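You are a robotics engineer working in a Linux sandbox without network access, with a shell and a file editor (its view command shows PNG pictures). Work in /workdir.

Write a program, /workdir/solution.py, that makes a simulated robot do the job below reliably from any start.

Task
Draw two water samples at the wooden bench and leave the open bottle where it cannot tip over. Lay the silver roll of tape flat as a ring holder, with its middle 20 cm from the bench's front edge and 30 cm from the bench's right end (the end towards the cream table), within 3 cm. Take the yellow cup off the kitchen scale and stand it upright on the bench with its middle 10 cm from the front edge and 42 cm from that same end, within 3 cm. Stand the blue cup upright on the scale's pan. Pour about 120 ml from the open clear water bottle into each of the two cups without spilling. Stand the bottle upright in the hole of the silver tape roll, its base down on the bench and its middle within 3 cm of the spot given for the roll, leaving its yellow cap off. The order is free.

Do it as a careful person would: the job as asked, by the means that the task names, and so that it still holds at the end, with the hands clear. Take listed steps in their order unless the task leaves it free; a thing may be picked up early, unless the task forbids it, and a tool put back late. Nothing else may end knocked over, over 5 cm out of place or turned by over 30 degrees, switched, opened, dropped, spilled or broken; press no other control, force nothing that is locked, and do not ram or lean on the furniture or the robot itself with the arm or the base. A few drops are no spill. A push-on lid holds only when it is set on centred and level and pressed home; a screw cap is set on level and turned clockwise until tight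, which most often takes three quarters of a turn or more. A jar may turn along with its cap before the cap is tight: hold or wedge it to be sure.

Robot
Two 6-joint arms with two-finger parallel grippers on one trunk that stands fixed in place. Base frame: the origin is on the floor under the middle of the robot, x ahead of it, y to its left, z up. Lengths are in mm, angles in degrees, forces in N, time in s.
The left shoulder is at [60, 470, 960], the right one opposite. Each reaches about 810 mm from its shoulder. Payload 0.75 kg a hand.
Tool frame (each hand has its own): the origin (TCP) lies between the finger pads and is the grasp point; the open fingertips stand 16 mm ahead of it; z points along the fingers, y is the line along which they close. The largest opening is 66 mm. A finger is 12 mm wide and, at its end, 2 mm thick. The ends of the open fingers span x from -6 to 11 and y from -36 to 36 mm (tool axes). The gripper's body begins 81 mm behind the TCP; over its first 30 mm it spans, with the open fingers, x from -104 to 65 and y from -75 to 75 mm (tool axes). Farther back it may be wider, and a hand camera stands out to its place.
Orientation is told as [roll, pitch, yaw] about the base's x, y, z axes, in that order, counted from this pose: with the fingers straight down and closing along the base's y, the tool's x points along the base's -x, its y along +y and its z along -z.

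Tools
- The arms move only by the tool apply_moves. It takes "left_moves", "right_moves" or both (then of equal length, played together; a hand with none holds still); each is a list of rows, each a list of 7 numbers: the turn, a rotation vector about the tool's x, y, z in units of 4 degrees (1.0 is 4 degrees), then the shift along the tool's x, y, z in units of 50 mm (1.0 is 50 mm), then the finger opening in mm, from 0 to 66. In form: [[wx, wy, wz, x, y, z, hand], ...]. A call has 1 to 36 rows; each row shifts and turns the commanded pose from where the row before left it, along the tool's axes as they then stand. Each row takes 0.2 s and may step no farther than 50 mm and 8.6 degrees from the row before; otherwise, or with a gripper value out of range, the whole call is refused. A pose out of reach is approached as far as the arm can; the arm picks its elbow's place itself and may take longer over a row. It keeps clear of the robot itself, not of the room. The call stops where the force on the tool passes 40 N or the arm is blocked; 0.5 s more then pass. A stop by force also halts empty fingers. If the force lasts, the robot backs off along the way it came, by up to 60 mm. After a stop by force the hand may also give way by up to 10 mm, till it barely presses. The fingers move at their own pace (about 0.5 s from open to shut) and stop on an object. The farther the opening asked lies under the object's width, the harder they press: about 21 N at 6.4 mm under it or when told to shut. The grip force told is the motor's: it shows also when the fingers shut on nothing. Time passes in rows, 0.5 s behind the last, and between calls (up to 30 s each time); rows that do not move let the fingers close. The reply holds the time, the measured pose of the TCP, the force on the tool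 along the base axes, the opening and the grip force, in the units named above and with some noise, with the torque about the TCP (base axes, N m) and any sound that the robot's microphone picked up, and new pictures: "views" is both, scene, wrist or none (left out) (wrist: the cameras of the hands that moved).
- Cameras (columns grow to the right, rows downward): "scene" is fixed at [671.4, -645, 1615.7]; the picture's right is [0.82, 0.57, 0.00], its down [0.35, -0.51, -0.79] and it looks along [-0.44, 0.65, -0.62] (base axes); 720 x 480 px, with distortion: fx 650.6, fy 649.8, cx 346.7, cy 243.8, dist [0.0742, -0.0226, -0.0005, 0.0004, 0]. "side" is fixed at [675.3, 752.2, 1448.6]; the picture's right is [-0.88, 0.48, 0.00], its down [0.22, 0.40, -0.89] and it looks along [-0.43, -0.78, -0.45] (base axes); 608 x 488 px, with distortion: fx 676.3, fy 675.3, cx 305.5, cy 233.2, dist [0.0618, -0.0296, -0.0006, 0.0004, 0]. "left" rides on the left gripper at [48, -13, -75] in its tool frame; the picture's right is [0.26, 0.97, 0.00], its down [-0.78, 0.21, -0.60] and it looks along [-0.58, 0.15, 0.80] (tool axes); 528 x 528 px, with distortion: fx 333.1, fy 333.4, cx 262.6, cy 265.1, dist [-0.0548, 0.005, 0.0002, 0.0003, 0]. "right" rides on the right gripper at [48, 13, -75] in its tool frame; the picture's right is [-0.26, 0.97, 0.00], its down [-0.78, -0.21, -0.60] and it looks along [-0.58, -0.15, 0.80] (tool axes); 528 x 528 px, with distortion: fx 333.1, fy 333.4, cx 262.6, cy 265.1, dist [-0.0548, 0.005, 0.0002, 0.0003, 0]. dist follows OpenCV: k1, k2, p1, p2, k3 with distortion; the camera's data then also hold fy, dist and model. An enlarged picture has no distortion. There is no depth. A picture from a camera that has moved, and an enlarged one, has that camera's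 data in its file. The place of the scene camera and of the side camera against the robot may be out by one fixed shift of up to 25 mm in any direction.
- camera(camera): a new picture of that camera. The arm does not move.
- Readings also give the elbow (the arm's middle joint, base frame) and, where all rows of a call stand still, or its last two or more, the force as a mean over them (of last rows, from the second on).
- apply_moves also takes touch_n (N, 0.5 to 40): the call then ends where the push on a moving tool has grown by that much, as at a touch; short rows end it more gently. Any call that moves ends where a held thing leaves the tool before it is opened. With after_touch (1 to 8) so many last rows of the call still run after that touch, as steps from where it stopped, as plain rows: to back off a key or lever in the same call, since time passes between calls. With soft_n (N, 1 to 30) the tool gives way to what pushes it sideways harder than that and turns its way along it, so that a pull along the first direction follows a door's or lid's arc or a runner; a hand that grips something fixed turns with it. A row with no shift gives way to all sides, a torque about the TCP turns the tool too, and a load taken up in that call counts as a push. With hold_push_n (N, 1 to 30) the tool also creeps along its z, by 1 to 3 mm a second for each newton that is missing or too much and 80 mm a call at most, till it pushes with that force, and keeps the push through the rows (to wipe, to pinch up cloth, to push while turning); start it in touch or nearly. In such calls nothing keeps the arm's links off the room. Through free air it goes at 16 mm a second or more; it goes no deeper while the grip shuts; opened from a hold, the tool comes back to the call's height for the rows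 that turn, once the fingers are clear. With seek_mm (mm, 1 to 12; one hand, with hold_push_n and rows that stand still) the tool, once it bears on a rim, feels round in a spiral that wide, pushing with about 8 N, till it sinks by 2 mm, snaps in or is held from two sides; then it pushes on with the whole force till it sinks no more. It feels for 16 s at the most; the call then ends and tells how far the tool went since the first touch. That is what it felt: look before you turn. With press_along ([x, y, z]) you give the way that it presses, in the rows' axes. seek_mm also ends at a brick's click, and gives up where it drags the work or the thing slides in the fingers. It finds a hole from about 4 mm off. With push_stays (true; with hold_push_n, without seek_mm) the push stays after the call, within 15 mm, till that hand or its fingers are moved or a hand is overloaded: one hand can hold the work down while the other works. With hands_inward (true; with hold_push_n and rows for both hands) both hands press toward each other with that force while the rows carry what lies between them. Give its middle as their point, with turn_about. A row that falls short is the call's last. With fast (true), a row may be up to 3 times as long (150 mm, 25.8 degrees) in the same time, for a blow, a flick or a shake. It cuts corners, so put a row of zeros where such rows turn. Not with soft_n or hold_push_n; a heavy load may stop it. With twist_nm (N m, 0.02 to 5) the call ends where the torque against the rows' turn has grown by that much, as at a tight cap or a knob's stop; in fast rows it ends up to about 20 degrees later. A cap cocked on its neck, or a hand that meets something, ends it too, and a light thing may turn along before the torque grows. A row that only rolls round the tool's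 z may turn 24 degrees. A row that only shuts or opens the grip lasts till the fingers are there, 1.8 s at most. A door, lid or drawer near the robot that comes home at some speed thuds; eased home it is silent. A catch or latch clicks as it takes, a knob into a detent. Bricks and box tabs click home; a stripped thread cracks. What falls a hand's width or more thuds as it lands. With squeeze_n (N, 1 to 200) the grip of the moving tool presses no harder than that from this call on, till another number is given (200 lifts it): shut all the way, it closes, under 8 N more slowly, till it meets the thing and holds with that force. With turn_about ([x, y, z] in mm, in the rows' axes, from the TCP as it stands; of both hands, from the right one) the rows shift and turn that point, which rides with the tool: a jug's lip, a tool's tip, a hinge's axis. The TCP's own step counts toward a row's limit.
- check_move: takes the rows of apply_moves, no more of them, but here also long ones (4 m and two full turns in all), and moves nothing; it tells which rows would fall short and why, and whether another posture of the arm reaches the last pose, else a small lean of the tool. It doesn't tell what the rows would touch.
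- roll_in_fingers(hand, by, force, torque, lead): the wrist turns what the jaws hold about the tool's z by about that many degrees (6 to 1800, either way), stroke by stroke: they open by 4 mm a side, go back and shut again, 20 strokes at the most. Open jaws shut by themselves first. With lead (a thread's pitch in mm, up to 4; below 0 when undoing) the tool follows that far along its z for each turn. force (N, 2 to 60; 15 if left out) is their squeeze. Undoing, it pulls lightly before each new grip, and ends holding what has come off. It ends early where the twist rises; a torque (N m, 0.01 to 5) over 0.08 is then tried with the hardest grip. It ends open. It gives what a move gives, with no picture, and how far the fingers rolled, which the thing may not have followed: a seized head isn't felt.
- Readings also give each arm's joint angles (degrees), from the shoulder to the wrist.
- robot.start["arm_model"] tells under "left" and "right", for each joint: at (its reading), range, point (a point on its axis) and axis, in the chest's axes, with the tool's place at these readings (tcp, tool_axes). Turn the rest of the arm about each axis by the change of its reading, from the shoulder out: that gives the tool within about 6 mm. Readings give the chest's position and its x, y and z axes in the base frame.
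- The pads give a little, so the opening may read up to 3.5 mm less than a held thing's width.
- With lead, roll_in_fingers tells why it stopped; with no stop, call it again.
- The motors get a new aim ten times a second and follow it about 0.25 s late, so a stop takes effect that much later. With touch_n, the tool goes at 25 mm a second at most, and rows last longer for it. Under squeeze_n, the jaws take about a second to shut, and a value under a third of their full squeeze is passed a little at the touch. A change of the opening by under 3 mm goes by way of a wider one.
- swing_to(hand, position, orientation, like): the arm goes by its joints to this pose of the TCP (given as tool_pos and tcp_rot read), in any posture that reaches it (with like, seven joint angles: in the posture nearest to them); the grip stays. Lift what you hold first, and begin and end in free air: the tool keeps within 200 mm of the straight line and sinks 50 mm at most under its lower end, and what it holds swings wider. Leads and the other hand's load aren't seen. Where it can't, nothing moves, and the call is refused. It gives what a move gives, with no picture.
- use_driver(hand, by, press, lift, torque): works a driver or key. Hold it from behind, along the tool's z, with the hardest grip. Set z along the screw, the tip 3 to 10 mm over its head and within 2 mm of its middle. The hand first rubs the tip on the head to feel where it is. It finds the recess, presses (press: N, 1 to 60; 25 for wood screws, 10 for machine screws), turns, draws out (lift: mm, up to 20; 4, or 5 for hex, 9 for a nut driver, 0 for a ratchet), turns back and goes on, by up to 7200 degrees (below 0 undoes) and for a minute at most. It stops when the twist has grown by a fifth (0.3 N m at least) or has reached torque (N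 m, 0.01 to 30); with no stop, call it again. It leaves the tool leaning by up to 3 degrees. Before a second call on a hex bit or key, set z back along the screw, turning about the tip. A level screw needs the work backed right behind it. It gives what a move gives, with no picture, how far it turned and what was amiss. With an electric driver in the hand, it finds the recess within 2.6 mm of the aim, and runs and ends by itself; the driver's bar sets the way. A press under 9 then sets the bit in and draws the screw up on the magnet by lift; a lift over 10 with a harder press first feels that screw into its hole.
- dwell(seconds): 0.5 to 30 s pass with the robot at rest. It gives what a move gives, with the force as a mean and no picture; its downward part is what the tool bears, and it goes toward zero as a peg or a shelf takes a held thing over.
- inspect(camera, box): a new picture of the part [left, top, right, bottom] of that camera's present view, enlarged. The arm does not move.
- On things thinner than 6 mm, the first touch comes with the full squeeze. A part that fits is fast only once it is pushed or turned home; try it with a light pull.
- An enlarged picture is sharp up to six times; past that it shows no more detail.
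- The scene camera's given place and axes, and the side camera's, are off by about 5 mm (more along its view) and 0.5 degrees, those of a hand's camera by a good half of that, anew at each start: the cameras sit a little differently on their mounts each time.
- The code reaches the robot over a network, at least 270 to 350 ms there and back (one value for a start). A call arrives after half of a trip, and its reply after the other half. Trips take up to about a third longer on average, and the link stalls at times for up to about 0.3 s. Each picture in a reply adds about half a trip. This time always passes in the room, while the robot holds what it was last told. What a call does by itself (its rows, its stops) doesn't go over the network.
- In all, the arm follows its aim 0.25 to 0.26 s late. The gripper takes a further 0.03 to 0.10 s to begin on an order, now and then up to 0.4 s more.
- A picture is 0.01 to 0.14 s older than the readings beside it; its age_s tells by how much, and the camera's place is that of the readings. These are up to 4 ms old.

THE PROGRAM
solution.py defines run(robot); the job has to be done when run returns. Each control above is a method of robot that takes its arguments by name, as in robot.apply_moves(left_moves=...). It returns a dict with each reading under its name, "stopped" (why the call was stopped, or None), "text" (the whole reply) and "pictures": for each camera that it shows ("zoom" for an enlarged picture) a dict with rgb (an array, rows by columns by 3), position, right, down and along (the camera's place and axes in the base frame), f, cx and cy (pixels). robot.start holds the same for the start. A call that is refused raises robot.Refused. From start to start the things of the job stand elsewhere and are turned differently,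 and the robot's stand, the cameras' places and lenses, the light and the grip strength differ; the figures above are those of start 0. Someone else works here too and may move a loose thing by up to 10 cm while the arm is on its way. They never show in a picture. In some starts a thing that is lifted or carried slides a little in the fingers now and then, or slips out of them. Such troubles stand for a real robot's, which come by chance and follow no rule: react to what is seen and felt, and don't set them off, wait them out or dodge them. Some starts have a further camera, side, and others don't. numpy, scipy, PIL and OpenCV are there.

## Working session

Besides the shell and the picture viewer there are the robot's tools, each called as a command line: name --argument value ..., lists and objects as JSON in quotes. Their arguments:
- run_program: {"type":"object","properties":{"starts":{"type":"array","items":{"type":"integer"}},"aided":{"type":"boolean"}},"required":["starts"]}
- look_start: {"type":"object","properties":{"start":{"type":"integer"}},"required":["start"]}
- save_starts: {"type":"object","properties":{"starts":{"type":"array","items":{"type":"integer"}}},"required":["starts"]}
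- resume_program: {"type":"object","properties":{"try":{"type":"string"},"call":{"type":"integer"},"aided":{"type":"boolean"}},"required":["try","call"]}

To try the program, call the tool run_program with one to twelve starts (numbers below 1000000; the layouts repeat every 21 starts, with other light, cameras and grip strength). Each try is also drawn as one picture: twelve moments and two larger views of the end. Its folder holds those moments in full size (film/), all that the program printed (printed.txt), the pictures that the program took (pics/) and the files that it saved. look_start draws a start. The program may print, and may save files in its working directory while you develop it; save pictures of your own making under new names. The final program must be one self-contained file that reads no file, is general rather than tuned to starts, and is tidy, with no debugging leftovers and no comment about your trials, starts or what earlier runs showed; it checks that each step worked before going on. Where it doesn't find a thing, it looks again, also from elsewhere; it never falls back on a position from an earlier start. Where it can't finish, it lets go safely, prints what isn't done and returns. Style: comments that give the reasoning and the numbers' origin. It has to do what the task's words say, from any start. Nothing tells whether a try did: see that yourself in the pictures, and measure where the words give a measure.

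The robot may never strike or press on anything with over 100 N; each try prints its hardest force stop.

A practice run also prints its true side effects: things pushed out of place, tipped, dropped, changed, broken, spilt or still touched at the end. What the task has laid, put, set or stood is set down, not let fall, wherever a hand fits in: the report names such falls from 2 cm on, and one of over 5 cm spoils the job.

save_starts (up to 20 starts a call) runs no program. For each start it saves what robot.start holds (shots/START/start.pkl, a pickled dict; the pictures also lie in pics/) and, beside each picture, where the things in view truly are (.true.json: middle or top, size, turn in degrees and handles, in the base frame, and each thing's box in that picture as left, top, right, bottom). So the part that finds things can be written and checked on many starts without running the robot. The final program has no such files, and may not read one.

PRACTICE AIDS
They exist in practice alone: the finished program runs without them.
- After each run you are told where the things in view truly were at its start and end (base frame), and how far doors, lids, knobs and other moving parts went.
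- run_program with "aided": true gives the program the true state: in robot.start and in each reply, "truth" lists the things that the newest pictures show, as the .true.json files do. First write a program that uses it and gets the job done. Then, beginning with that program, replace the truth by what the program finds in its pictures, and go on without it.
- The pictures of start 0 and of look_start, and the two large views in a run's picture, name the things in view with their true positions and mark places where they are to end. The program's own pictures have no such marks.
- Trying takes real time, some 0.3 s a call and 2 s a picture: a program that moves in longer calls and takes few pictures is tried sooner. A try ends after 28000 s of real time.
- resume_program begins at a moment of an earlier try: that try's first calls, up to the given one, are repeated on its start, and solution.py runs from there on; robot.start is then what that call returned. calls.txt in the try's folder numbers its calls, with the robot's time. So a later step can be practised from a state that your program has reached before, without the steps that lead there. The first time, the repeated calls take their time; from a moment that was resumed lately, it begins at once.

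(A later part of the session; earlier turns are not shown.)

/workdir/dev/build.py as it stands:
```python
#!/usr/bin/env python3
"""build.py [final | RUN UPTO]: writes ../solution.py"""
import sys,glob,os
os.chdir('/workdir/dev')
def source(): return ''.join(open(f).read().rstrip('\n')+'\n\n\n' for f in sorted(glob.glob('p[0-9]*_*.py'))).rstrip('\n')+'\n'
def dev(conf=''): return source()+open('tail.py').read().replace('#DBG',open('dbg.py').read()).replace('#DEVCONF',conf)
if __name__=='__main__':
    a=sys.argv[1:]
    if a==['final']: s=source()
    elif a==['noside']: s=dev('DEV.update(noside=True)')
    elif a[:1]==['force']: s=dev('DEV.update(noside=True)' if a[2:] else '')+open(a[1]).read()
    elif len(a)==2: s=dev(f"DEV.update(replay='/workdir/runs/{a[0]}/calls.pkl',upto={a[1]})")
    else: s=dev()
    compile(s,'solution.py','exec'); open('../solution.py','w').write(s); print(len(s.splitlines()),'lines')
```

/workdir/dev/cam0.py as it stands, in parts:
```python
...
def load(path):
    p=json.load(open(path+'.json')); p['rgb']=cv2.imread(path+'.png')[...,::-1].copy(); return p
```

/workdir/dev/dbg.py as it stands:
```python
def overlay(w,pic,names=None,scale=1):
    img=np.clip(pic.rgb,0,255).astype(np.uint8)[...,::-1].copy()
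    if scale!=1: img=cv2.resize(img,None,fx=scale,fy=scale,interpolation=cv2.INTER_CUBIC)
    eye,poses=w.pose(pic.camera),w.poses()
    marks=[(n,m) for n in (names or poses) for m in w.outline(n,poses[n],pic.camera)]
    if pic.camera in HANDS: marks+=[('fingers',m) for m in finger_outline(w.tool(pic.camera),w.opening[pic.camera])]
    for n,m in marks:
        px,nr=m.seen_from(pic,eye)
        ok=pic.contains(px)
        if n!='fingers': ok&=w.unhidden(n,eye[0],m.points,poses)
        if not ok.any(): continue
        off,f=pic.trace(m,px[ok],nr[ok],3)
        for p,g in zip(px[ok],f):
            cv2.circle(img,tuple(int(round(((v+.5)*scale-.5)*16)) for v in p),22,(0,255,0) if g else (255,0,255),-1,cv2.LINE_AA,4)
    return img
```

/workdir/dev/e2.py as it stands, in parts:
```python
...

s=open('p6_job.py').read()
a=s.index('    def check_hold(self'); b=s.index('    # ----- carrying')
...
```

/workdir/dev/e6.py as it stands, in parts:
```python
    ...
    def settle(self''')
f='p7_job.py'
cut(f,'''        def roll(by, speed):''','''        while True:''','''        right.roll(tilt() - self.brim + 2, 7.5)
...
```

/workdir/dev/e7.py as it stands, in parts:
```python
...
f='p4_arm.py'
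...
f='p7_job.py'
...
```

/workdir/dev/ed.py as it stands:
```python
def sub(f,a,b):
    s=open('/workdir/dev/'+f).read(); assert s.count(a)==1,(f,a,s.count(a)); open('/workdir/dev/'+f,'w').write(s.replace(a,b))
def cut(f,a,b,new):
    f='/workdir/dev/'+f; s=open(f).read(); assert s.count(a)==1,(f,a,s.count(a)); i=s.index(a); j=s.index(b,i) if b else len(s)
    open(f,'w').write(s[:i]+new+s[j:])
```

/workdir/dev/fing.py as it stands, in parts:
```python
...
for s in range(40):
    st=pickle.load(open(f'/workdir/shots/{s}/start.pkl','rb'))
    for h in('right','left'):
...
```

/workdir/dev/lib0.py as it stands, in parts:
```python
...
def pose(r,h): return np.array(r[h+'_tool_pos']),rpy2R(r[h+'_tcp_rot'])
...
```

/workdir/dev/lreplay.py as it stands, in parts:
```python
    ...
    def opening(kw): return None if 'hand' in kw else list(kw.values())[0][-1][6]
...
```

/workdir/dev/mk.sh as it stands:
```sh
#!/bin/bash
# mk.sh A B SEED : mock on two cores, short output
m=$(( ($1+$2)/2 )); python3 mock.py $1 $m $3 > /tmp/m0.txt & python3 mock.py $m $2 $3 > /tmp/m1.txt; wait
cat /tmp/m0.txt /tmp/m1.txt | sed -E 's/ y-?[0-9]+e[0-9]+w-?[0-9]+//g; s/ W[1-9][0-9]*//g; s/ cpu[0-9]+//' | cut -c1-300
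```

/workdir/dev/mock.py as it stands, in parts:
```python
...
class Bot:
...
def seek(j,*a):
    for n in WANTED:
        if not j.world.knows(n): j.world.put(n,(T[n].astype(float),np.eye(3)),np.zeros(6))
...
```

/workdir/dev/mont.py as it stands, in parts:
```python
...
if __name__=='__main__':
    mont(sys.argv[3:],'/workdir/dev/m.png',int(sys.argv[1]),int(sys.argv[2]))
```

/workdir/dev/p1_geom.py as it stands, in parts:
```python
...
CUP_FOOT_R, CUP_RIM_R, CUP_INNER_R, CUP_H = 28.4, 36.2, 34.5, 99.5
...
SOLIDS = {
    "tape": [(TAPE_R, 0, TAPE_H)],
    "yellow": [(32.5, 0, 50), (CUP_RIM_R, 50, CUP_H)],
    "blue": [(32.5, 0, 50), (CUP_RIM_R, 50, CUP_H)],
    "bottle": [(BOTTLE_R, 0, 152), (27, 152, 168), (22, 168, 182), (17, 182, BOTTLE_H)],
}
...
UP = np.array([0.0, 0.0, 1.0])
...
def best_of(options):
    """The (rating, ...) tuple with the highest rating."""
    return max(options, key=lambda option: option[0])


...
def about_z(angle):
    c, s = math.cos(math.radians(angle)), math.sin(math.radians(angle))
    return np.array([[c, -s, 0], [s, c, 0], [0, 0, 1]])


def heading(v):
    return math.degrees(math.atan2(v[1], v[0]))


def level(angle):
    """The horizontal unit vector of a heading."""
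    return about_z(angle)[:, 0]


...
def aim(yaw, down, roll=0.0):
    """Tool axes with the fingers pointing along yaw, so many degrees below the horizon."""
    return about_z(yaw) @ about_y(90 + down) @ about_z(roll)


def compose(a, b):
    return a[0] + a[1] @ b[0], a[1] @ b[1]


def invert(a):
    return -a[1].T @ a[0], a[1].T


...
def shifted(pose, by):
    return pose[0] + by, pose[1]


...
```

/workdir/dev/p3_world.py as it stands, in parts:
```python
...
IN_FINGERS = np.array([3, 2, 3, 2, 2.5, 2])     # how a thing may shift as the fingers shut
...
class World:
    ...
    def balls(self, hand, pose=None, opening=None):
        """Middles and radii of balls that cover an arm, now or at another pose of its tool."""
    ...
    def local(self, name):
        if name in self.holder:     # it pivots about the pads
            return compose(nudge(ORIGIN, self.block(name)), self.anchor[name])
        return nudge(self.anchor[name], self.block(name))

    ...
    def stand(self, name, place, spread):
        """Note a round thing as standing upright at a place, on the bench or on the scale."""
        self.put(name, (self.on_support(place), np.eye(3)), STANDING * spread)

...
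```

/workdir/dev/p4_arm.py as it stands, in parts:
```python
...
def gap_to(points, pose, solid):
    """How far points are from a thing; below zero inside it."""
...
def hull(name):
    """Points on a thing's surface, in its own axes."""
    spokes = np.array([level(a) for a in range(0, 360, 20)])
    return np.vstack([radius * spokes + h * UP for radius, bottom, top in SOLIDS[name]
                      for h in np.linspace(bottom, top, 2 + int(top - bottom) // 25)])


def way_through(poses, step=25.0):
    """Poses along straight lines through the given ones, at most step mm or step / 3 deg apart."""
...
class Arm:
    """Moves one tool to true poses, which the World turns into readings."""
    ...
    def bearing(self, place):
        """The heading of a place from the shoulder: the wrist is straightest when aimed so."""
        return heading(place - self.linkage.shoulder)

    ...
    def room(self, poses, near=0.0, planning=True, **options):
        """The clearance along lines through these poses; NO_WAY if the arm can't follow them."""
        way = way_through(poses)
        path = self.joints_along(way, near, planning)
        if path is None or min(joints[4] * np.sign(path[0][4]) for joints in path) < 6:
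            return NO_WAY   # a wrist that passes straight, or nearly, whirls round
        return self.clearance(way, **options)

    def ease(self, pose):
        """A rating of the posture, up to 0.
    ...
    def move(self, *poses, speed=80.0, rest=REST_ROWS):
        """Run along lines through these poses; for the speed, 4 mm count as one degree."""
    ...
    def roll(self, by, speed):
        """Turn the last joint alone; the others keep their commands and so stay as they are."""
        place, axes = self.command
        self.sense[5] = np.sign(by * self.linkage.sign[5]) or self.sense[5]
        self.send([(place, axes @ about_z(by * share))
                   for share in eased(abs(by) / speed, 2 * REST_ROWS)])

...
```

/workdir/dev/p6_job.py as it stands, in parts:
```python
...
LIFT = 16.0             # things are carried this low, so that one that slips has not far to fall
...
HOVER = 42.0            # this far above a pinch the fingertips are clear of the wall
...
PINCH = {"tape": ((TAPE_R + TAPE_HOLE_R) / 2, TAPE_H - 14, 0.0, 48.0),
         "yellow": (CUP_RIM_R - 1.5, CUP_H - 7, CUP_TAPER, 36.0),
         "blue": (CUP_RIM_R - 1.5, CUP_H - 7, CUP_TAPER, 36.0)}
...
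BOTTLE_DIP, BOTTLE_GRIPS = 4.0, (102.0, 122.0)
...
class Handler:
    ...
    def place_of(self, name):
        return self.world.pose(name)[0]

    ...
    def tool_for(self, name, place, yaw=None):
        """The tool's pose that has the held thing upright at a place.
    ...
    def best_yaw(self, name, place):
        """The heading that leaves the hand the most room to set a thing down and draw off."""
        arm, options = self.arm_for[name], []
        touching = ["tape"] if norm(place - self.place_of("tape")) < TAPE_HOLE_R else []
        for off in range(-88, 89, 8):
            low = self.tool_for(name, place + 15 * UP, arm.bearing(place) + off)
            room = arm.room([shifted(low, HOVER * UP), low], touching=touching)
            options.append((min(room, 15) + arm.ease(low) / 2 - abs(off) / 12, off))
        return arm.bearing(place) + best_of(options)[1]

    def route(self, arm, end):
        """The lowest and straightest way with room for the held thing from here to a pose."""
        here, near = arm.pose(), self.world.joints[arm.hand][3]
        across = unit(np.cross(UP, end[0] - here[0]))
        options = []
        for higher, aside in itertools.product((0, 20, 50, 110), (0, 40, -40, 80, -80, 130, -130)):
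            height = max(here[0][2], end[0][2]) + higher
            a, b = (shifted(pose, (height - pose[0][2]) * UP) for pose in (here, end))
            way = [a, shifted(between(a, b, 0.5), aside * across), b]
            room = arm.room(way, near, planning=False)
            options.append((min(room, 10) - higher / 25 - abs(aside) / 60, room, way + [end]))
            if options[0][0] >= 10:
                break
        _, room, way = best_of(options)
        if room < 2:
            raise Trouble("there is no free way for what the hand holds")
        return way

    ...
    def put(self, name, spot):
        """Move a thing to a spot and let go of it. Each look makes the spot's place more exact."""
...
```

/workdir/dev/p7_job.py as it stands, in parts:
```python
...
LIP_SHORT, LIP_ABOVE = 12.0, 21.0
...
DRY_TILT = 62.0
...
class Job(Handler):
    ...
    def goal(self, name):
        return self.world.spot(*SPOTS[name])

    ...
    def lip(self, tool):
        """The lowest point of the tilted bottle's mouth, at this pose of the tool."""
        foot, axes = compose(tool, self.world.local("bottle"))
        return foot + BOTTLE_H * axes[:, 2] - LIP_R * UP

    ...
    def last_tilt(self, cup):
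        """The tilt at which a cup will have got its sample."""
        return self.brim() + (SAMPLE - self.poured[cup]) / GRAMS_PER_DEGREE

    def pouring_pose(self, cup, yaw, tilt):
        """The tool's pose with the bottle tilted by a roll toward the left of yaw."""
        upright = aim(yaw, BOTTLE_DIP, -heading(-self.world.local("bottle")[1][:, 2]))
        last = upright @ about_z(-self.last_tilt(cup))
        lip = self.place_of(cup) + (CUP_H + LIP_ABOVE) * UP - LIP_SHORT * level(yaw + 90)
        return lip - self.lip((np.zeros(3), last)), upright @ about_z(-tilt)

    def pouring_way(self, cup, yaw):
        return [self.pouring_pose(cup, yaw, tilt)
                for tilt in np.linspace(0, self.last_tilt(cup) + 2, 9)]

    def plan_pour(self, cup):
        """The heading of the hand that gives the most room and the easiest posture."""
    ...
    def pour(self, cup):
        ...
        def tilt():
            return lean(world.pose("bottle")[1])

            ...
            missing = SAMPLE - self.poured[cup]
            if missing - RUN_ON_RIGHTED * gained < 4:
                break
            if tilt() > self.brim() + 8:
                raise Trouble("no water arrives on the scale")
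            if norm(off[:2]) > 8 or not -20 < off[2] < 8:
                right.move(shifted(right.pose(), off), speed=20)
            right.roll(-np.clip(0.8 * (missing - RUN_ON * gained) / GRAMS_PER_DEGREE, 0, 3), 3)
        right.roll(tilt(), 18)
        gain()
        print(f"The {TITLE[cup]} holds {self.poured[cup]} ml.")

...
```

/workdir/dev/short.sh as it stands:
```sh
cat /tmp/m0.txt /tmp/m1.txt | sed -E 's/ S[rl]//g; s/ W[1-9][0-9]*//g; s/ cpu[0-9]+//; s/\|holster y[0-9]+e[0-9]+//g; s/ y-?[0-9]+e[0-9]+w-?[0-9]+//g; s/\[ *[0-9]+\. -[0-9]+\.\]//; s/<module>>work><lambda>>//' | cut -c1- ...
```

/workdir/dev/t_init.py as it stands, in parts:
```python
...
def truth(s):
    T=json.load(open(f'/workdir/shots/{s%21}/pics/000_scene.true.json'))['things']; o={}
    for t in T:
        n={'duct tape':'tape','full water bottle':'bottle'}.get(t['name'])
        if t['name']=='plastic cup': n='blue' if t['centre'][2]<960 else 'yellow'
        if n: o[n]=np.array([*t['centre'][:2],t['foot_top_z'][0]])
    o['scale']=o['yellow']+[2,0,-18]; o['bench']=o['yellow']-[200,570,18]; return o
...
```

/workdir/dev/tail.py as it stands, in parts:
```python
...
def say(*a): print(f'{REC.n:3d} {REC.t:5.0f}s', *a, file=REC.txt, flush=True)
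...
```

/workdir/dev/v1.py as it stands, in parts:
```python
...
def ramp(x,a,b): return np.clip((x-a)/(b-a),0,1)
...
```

```bash
cd /workdir/dev; export OMP_NUM_THREADS=1 OPENBLAS_NUM_THREADS=1
cat > /tmp/t.py <<'EOF'
import sys,os; os.chdir('/workdir/dev'); sys.path.insert(0,'.')
sys.argv=['mock.py','0','0']
exec(open('mock.py').read())
print=_print
for s in (3,0,2):
  st=pickle.load(open(f'/workdir/shots/{s}/start.pkl','rb')); T=truth(s); OUT=[]; RNG=np.random.default_rng(0); bot=Bot(st); J=Job(bot); J.seek()
  w=J.world; w.stand('tape',J.goal('tape'),0); r=J.arms['right']
  for H in (94,102,108,114,122,128):
    w.stand('bottle',T['bottle'],0); g=(T['bottle']+H*UP,aim(35,4)); w.put('bottle',compose(invert(g),w.pose('bottle')),IN_FINGERS); w.holder['bottle']='right'; w.opening['right']=59.3
    b=r.bearing(J.place_of('yellow'))
    rooms=[r.room(J.pouring_way('yellow',b+o),others=[J.home['left']]) for o in range(-40,31,10)]
    way=way_through(J.pouring_way('yellow',b-10)); G=np.array([gap_to(w.balls('right',p)[0],w.pose('yellow'),SOLIDS['yellow'])-w.balls('right',p)[1] for p in way])
    hg=[gap_to(compose(p,w.local('bottle'))[0]+hull('bottle')@compose(p,w.local('bottle'))[1].T,w.pose('yellow'),SOLIDS['yellow']).min() for p in way]
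    print(s,H,np.array(rooms),'ball',np.unravel_index(G.argmin(),G.shape),G.min().round(),'hull',np.array(hg))
EOF
python3 /tmp/t.py
```

```text
3 94 [    6.     6.     6.     6.     6.     6.     6. -1000.] ball (np.int64(3), np.int64(3)) 38.0 hull [62. 63. 64. 64. 62. 61. 57. 54. 50. 44. 39. 35. 31. 24. 19. 12.  6.]
3 102 [    6.     6.     6.     6.     6.     6.     6. -1000.] ball (np.int64(3), np.int64(3)) 31.0 hull [54. 56. 57. 56. 55. 54. 51. 49. 44. 40. 35. 32. 28. 23. 18. 12.  6.]
3 108 [    6.     6.     6.     6.     6.     6.     6. -1000.] ball (np.int64(3), np.int64(3)) 27.0 hull [48. 50. 51. 50. 51. 48. 46. 45. 40. 36. 33. 30. 26. 21. 18. 11.  6.]
3 114 [    3.     3.     2.     1.     1.     1.     1. -1000.] ball (np.int64(4), np.int64(3)) 22.0 hull [42. 44. 45. 45. 45. 43. 42. 40. 36. 33. 30. 28. 24. 20. 17. 11.  6.]
3 122 [   -4.    -5.    -5.    -5.    -5.    -5.    -5. -1000.] ball (np.int64(4), np.int64(3)) 16.0 hull [34. 36. 37. 39. 38. 37. 36. 34. 31. 28. 27. 26. 22. 18. 16. 11.  6.]
3 128 [-10. -10. -10. -10. -10. -10. -10. -10.] ball (np.int64(4), np.int64(3)) 11.0 hull [28. 30. 32. 33. 32. 32. 32. 30. 27. 25. 24. 23. 20. 17. 15. 10.  6.]
0 94 [    6.     6.     6.     6.     6. -1000. -1000. -1000.] ball (np.int64(3), np.int64(3)) 38.0 hull [62. 63. 64. 64. 62. 61. 57. 54. 50. 44. 39. 35. 31. 24. 19. 12.  6.]
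0 102 [    6.     6.     6.     6.     6. -1000. -1000. -1000.] ball (np.int64(3), np.int64(3)) 31.0 hull [54. 56. 57. 56. 55. 54. 51. 49. 44. 40. 35. 32. 28. 23. 18. 12.  6.]
0 108 [    6.     6.     6.     6.     6. -1000. -1000. -1000.] ball (np.int64(3), np.int64(3)) 27.0 hull [48. 50. 51. 50. 51. 48. 46. 45. 40. 36. 33. 30. 26. 21. 18. 11.  6.]
0 114 [    3.     3.     2.     1.     1. -1000. -1000. -1000.] ball (np.int64(4), np.int64(3)) 22.0 hull [42. 44. 45. 45. 45. 43. 42. 40. 36. 33. 30. 28. 24. 20. 17. 11.  6.]
0 122 [   -4.    -5.    -5.    -5.    -5. -1000. -1000. -1000.] ball (np.int64(4), np.int64(3)) 16.0 hull [34. 36. 37. 39. 38. 37. 36. 34. 31. 28. 27. 26. 22. 18. 16. 11.  6.]
0 128 [  -10.   -10.   -10.   -10.   -10.   -10. -1000. -1000.] ball (np.int64(4), np.int64(3)) 11.0 hull [28. 30. 32. 33. 32. 32. 32. 30. 27. 25. 24. 23. 20. 17. 15. 10.  6.]
2 94 [6. 6. 6. 6. 6. 6. 6. 6.] ball (np.int64(3), np.int64(3)) 38.0 hull [62. 63. 64. 64. 62. 61. 57. 54. 50. 44. 39. 35. 31. 24. 19. 12.  6.]
2 102 [6. 6. 6. 6. 6. 6. 6. 6.] ball (np.int64(3), np.int64(3)) 31.0 hull [54. 56. 57. 56. 55. 54. 51. 49. 44. 40. 35. 32. 28. 23. 18. 12.  6.]
2 108 [6. 6. 6. 6. 6. 6. 6. 6.] ball (np.int64(3), np.int64(3)) 27.0 hull [48. 50. 51. 50. 51. 48. 46. 45. 40. 36. 33. 30. 26. 21. 18. 11.  6.]
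2 114 [6. 3. 2. 1. 1. 1. 1. 1.] ball (np.int64(4), np.int64(3)) 22.0 hull [42. 44. 45. 45. 45. 43. 42. 40. 36. 33. 30. 28. 24. 20. 17. 11.  6.]
2 122 [-4. -5. -5. -5. -5. -5. -5. -5.] ball (np.int64(4), np.int64(3)) 16.0 hull [34. 36. 37. 39. 38. 37. 36. 34. 31. 28. 27. 26. 22. 18. 16. 11.  6.]
2 128 [-10. -10. -10. -10. -10. -10. -10. -10.] ball (np.int64(4), np.int64(3)) 11.0 hull [28. 30. 32. 33. 32. 32. 32. 30. 27. 25. 24. 23. 20. 17. 15. 10.  6.]
```

```bash
cd /workdir/dev; export OMP_NUM_THREADS=1 OPENBLAS_NUM_THREADS=1
python3 - <<'EOF'
import sys; sys.path.insert(0,'/workdir/dev')
from ed import sub,cut
cut('p7_job.py','    def pouring_pose(','    def pouring_way','''    def pouring_pose(self, cup, yaw, tilt):
        """The tool's pose with the bottle tilted by a roll toward the left of yaw."""
        foot, axes = self.world.local("bottle")
        upright = aim(yaw, BOTTLE_DIP, -heading(-axes[:, 2]))
        last = upright @ about_z(-self.last_tilt(cup))
        offset = ((CUP_H + LIP_ABOVE) * UP - LIP_SHORT * level(yaw + 90)
                  - self.lip((np.zeros(3), last)))
        # A bottle that is held high starts higher, for its foot to clear the scale.
        raised = max(LIFT - (offset + upright @ foot)[2], 0) * ramp(tilt, DRY_TILT, 0)
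        return self.place_of(cup) + offset + raised * UP, upright @ about_z(-tilt)

''')
EOF
python3 /tmp/t.py | cut -c1-100
WHAT=bottle ./mk.sh 0 168 8 >/dev/null; sh short.sh 400 | grep -E "TROUBLE|Error|\{'| wr[0-9] " | cut -c1-200; cat /tmp/m0.txt /tmp/m1.txt | grep -o " wr[0-9]*" | sort -V | uniq -c | tr '\n' ' '
```

```text
3 94 [    6.     6.     6.     6.     6.     6.     6. -1000.] ball (np.int64(3), np.int64(3)) 38.0 
3 102 [    6.     6.     6.     6.     6.     6.     6. -1000.] ball (np.int64(3), np.int64(3)) 31.0
3 108 [    6.     6.     6.     6.     6.     6.     6. -1000.] ball (np.int64(4), np.int64(3)) 27.0
3 114 [    6.     6.     6.     6.     6.     6.     6. -1000.] ball (np.int64(5), np.int64(3)) 24.0
3 122 [    6.     6.     6.     6.     6.     6.     6. -1000.] ball (np.int64(6), np.int64(3)) 19.0
3 128 [    6.     6.     6.     5.     5.     5.     5. -1000.] ball (np.int64(7), np.int64(3)) 15.0
0 94 [    6.     6.     6.     6.     6. -1000. -1000. -1000.] ball (np.int64(3), np.int64(3)) 38.0 
0 102 [    6.     6.     6.     6.     6. -1000. -1000. -1000.] ball (np.int64(3), np.int64(3)) 31.0
0 108 [    6.     6.     6.     6.     6. -1000. -1000. -1000.] ball (np.int64(4), np.int64(3)) 27.0
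0 114 [    6.     6.     6.     6.     6. -1000. -1000. -1000.] ball (np.int64(5), np.int64(3)) 24.0
0 122 [    6.     6.     6.     6.     6. -1000. -1000. -1000.] ball (np.int64(6), np.int64(3)) 19.0
0 128 [    6.     6.     6.     5.     5. -1000. -1000. -1000.] ball (np.int64(7), np.int64(3)) 15.0
2 94 [6. 6. 6. 6. 6. 6. 6. 6.] ball (np.int64(3), np.int64(3)) 38.0 hull [62. 63. 64. 64. 62. 61. 57
2 102 [6. 6. 6. 6. 6. 6. 6. 6.] ball (np.int64(3), np.int64(3)) 31.0 hull [54. 56. 57. 56. 55. 54. 5
2 108 [6. 6. 6. 6. 6. 6. 6. 6.] ball (np.int64(4), np.int64(3)) 27.0 hull [48. 50. 52. 51. 51. 50. 4
2 114 [6. 6. 6. 6. 6. 6. 6. 6.] ball (np.int64(5), np.int64(3)) 24.0 hull [42. 45. 47. 47. 47. 46. 4
2 122 [6. 6. 6. 6. 6. 6. 6. 6.] ball (np.int64(6), np.int64(3)) 19.0 hull [34. 38. 41. 41. 42. 42. 4
2 128 [6. 6. 6. 5. 5. 5. 5. 6.] ball (np.int64(7), np.int64(3)) 15.0 hull [28. 32. 36. 37. 38. 38. 3
2  bottle[253. 371.] |bottle B-24,102,15 |tape (15) r-1,88,32 |pour B-24,102,22 w-34 |yellow (14) l1,42,-49 |blue (15) l1,58,-64 |pour w-35 |withdraw {'put:bottle': 0} wr25 276s 116c
8  bottle[278. 366.] |tape (14) r-1,88,53 |pour B0,122,10 w-29 |yellow (15) l1,66,-42 |blue (15) l1,75,-58 |pour w-29 |withdraw {'pour:yellow': -5, 'holster': 0} wr27 242s 99c
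19  bottle[287. 388.] |tape (15) r-1,88,48 |pour B-0,122,12 w-29 |yellow (15) l1,66,-42 |blue (15) l1,75,-59 |pour w-29 |withdraw {'pour:yellow': -5, 'holster': 0} wr25 241s 99c
30  bottle[304. 339.] |tape (15) r1,88,44 |pour B-0,122,10 w-29 |yellow (15) l1,58,-46 |blue (15) l1,66,-62 |pour w-30 |withdraw {'pour:yellow': -5, 'holster': 0} wr27 245s 99c
39  bottle[293. 337.] |tape (15) r1,88,49 |pour B0,122,11 w-29 |yellow (15) l1,66,-42 |blue (15) l1,75,-58 |pour w-29 |withdraw {'pour:yellow': -5, 'holster': 0} wr27 239s 97c
67  bottle[285. 368.] |tape (14) r-1,88,48 |pour B-0,122,11 w-29 |yellow (15) l1,58,-46 |blue (15) l1,66,-62 |pour w-30 |withdraw {'pour:yellow': -5} wr18 241s 99c
69  bottle[291. 358.] |tape (14) r1,88,38 |pour B0,122,11 w-28 |yellow (15) l-1,50,-42 |blue (15) l1,58,-58 |pour w-28 |withdraw {'pour:yellow': -5, 'holster': 0} wr25 234s 96c
81  bottle[280. 370.] |tape (14) r1,88,49 |pour B-0,122,11 w-29 |yellow (15) l1,66,-42 |blue (15) l1,75,-58 |pour w-29 |withdraw {'pour:yellow': -5, 'holster': 0} wr27 239s 97c
82  bottle[276. 360.] |tape (14) r1,88,48 |pour B0,122,12 w-29 |yellow (15) l1,66,-42 |blue (15) l1,75,-59 |pour w-29 |withdraw {'pour:yellow': -5} wr21 238s 98c
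102  bottle[276. 355.] |tape (14) r1,88,49 |pour B-0,122,11 w-29 |yellow (15) l1,66,-42 |blue (15) l1,75,-58 |pour w-29 |withdraw {'pour:yellow': -5, 'holster': 0} wr20 244s 99c
107  bottle[178. 391.] |tape (15) r-1,88,32 |pour B0,102,25 w-34 |yellow (14) l1,42,-49 |blue (15) l1,58,-64 |pour w-35 |withdraw {'pour:yellow': 4} wr26 233s 96c
112  bottle[292. 336.] |tape (14) r1,88,36 |pour B-0,122,10 w-28 |yellow (15) l-1,50,-42 |blue (15) l1,58,-58 |pour w-29 |withdraw {'pour:yellow': -5} wr18 236s 97c
138  bottle[288. 365.] |tape (14) r1,88,43 |pour B0,122,10 w-29 |yellow (15) l1,66,-42 |blue (15) l1,75,-59 |pour w-29 |withdraw {'pour:yellow': -5} wr21 235s 98c
160  bottle[294. 345.] |tape (14) r1,88,46 |pour B-0,122,11 w-29 |yellow (15) l1,58,-46 |blue (15) l1,66,-63 |pour w-30 |withdraw {'pour:yellow': -5} wr17 238s 98c
      1  wr14       1  wr16       8  wr17      14  wr18      26  wr19       4  wr20      10  wr21      16  wr22       5  wr23       6  wr24       9  wr25      10  wr26      11  wr27      10  wr28      27  wr29       4  wr30       1  wr31       3  wr32       2  wr33 
```

```bash
cd /workdir/dev; export OMP_NUM_THREADS=1 OPENBLAS_NUM_THREADS=1
python3 - <<'EOF'
import sys; sys.path.insert(0,'/workdir/dev')
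from ed import sub,cut
sub('p7_job.py','''        right.roll(tilt(), 18)
''','''        right.roll(tilt() - DRY_TILT, 10)
        right.move(self.pouring_pose(cup, yaw, 0))
''')
EOF
WHAT=bottle ./mk.sh 0 168 8 >/dev/null; sh short.sh 400 | grep -E "TROUBLE|Error|\{'| wr[0-9] " | cut -c1-200; ./mk.sh 0 168 9 >/dev/null; sh short.sh 400 | grep -E "TROUBLE|Error|\{'| wr[0-9] " | cut -c1-260
```

```text
2  bottle[253. 371.] |bottle B-24,102,15 |tape (15) r-1,88,32 |pour B-24,102,22 w-34 |yellow (14) l1,42,-49 |blue (15) l1,58,-64 |pour w-35 |withdraw {'put:bottle': 0} wr26 279s 117c
102  bottle[276. 355.] |tape (14) r1,88,49 |pour B-0,122,11 w-29 |yellow (15) l1,66,-42 |blue (15) l1,75,-58 |pour w-29 |withdraw {'pour:yellow': 4} wr20 251s 103c
107  bottle[178. 391.] |tape (15) r-1,88,32 |pour B0,102,25 w-34 |yellow (14) l1,42,-49 |blue (15) l1,58,-64 |pour w-35 |withdraw {'pour:yellow': 4} wr24 236s 98c
26  bottle[196. 390.] |bottle B-32,102,18 |tape (14) r-1,88,43 |pour B-8,102,13 w-31 |yellow (14) l1,66,-39 |blue (15) l1,66,-54 |pour w-31 |withdraw {'put:bottle': -2} wr28 276s 118c
91  bottle[256. 367.] |bottle B-40,102,25 |tape (15) r-1,88,36 |pour B-24,102,19 w-32 |yellow (15) l-1,50,-42 |blue (15) l1,58,-58 |pour w-33 |withdraw {'put:bottle': -2} wr30 276s 118c
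```

```bash
cd /workdir/dev; export OMP_NUM_THREADS=1 OPENBLAS_NUM_THREADS=1
VERB=r python3 mock.py 26 27 9 | grep -A18 -m1 "|bottle" | cut -c1-130; VERB=r python3 mock.py 91 92 9 | grep -A18 -m1 "|bottle" | cut -c1-130
```

```text
r [ 360. -380. 1190.] y-120 d88 [ 18.  -2.  67.  -2. 117. 137.] swing {} Sr |bottle 
r [ 336. -387. 1190.] y-120 d88 [ 18.  -7.  73.  -1. 116. 137.] travel {} 
r [ 397.  -36. 1285.] y56 d2 [49. -1. 86. 53. 12.  5.] swing {} Sr 
r [ 386.  -81. 1206.] y11 d4 [ 69.   3.  94.  90. -58. -84.] swing {} Sr 
r [ 386.  -81. 1027.] y11 d4 [ 69.  16. 113.  72. -63. -47.] travel {} 
r [ 423.  -74. 1014.] y11 d4 [ 65.  21. 109.  68. -60. -46.] travel {} 
r [ 456.  -67. 1002.] y11 d4 [ 61.  25. 104.  65. -57. -45.] travel {} 
r [ 469.  -65. 1002.] y11 d4 [ 60.  27. 101.  64. -56. -45.] reach_round_bottle {} 
r [ 494.  -60. 1002.] y11 d4 [ 57.  29.  97.  64. -53. -47.] reach_round_bottle {} B-32,102,18 
r [ 494.  -60. 1018.] y11 d4 [ 57.  28.  96.  65. -52. -49.] lift {} 
r [ 538.  -30. 1018.] y43 d4 [ 43.  29.  94.   0. -29.  -0.] carry {} y43e94w-29 
r [ 538.  -30. 1005.] y43 d4 [ 43.  30.  94.  -0. -30.   0.] lower {} 
r [ 538.  -30. 1000.] y43 d4 [ 43.  31.  94.   0. -31.  -0.] lower {} 
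r [ 509.  -57. 1000.] y43 d4 [ 43.  25. 105.   0. -36.  -0.] release {'put:bottle': 4} 
r [ 464.  -98. 1025.] y43 d4 [ 43.  13. 119.   0. -38.  -0.] release {'put:bottle': -2} |tape (14) r-1,88,43 
r [ 464.  -98. 1232.] y43 d-16 [ 43.   2. 104.   0. -32.  -0.] travel {'put:bottle': -2} 
r [ 479.  -95. 1207.] y42 d-1 [ 42.   2.  99.   0. -12.  -1.] swing {'put:bottle': -2} Sr 
r [ 340. -260. 1161.] y43 d88 [ 37.   0.  70.   0. 108.  -6.] swing {'put:bottle': -2} Sr 
r [ 419. -200. 1026.] y43 d88 [37. 17. 74.  0. 87. -6.] travel {'put:bottle': -2} 
r [ 360. -380. 1190.] y-120 d88 [ 18.  -2.  67.  -2. 117. 137.] swing {} Sr |bottle 
r [ 336. -387. 1190.] y-120 d88 [ 18.  -7.  73.  -1. 116. 137.] travel {} 
r [ 451.  -58. 1301.] y54 d-1 [43.  3. 79. 51. 12. 11.] swing {} Sr 
r [ 445. -122. 1206.] y-6 d4 [ 63.  10.  84.  93. -69. -87.] swing {} Sr 
r [ 445. -122. 1027.] y-6 d4 [ 63.  22. 103.  81. -71. -54.] travel {} 
r [ 482. -126. 1014.] y-6 d4 [ 58.  26. 100.  77. -67. -52.] travel {} 
r [ 516. -129. 1002.] y-6 d4 [ 54.  30.  96.  75. -64. -52.] travel {} 
r [ 530. -131. 1002.] y-6 d4 [ 53.  31.  94.  74. -62. -52.] reach_round_bottle {} 
r [ 554. -133. 1002.] y-6 d4 [ 50.  33.  90.  73. -60. -53.] reach_round_bottle {} B-40,102,25 
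r [ 554. -133. 1018.] y-6 d4 [ 50.  31.  90.  75. -59. -56.] lift {} 
r [ 578. -100. 1018.] y36 d4 [ 36.  27.  97.   0. -30.  -0.] carry {} y36e97w-30 
r [ 578. -100. 1005.] y36 d4 [ 36.  28.  98.   0. -32.  -0.] lower {} 
r [ 578. -100. 1000.] y36 d4 [ 36.  29.  98.  -0. -33.   0.] lower {} 
r [ 545. -123. 1000.] y36 d4 [ 36.  23. 108.  -0. -37.   0.] release {'put:bottle': 0} 
r [ 497. -158. 1025.] y36 d4 [ 36.  11. 122.  -0. -39.   0.] release {'put:bottle': -2} |tape (15) r-1,88,36 
r [ 497. -158. 1232.] y36 d-16 [ 36.  -1. 107.  -0. -32.   0.] travel {'put:bottle': -2} 
r [ 512. -157. 1206.] y35 d-1 [ 35.  -1. 102.   0. -12.  -1.] swing {'put:bottle': -2} Sr 
r [ 354. -299. 1161.] y36 d88 [ 30.  -2.  73.   0. 107.  -6.] swing {'put:bottle': -2} Sr 
r [ 440. -248. 1026.] y36 d88 [30. 15. 77.  0. 86. -6.] travel {'put:bottle': -2} 
```

```bash
cd /workdir/dev; export OMP_NUM_THREADS=1 OPENBLAS_NUM_THREADS=1
python3 - <<'EOF'
import sys; sys.path.insert(0,'/workdir/dev')
from ed import sub,cut
cut('p6_job.py','''        for off in range(-88, 89, 8):''','    def route(','''        for off in range(-88, 89, 8):
            yaw = arm.bearing(place) + off
            low = self.tool_for(name, place + 15 * UP, yaw)
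            away = HOVER * UP if name in PINCH else -80 * level(yaw)
            room = arm.room([shifted(low, away), low], touching=touching)
            options.append((min(room, 15) + arm.ease(low) / 2 - abs(off) / 12, yaw))
        return best_of(options)[1]

''')
EOF
./mk.sh 0 21 >/dev/null; cat /tmp/m0.txt /tmp/m1.txt | grep -o "holster[^|]*" | grep -o "y[0-9-]*e[0-9]*w[-0-9]*" | tr '\n' ' '
WHAT=bottle ./mk.sh 0 168 8 >/dev/null; sh short.sh 400 | grep -E "TROUBLE|Error|\{'| wr[0-9] " | cut -c1-200; ./mk.sh 0 168 9 >/dev/null; sh short.sh 400 | grep -E "TROUBLE|Error|\{'| wr[0-9] " | cut -c1-260
```

```text
y36e117w-31 y36e118w-31 y36e117w-31 y36e118w-31 y30e137w-34 y30e138w-35 y35e132w-34 y35e132w-34 y35e132w-34 y35e132w-34 y36e117w-31 y36e118w-31 y32e124w-32 y32e124w-32 y32e124w-32 y32e124w-33 y40e126w-33 y40e126w-33 y35e132w-34 y35e132w-34 y36e118w-31 y36e118w-31 y32e124w-32 y32e124w-33 y40e126w-33 y40e126w-33 y35e132w-34 y35e132w-34 y35e132w-34 y35e132w-34 y36e117w-31 y36e118w-31 y36e117w-31 y36e118w-31 y32e124w-32 y32e124w-33 y40e126w-33 y40e126w-33 y40e126w-33 y40e126w-33 y36e117w-31 y36e118w-31 102  bottle[276. 355.] |tape (14) r1,88,49 |pour B-0,122,11 w-29 |yellow (15) l1,66,-42 |blue (15) l1,75,-58 |pour w-29 |withdraw {'pour:yellow': 4} wr20 251s 103c
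107  bottle[178. 391.] |tape (15) r-1,88,32 |pour B0,102,25 w-34 |yellow (14) l1,42,-49 |blue (15) l1,58,-64 |pour w-35 |withdraw {'pour:yellow': 4} wr24 236s 98c
```

```bash
cd /workdir/dev; cat > force_b.py <<'EOF'

BOTTLE_GRIPS = (122.0,)
_order = Arm.order
COUNT = dict(n=0)
def order(self, control, command, **arguments):
    key = self.hand + '_moves'
    if key in arguments:
        if 'rng' not in COUNT: COUNT['rng'] = np.random.default_rng(int(abs(self.world.anchor['scene'][0].sum()) * 10))
        if COUNT['rng'].random() < 0.035 and COUNT['n'] < 4:
            COUNT['n'] += 1
            rows = arguments[key]; cutrows = rows[:COUNT['rng'].integers(1, len(rows) + 1)]
            say('INJECT', len(cutrows), 'of', len(rows), [f.name for f in traceback.extract_stack()[-12:] if f.name not in ('g', 'order', 'send', 'follow')])
            def fake(**k):
                r = control(**{key: cutrows}); return dict(r, text=r['text'] + ' out of reach')
            return _order(self, fake, command, **arguments)
    return _order(self, control, command, **arguments)
Arm.order = order
EOF
python3 build.py force force_b.py
```

```text
2217 lines
```

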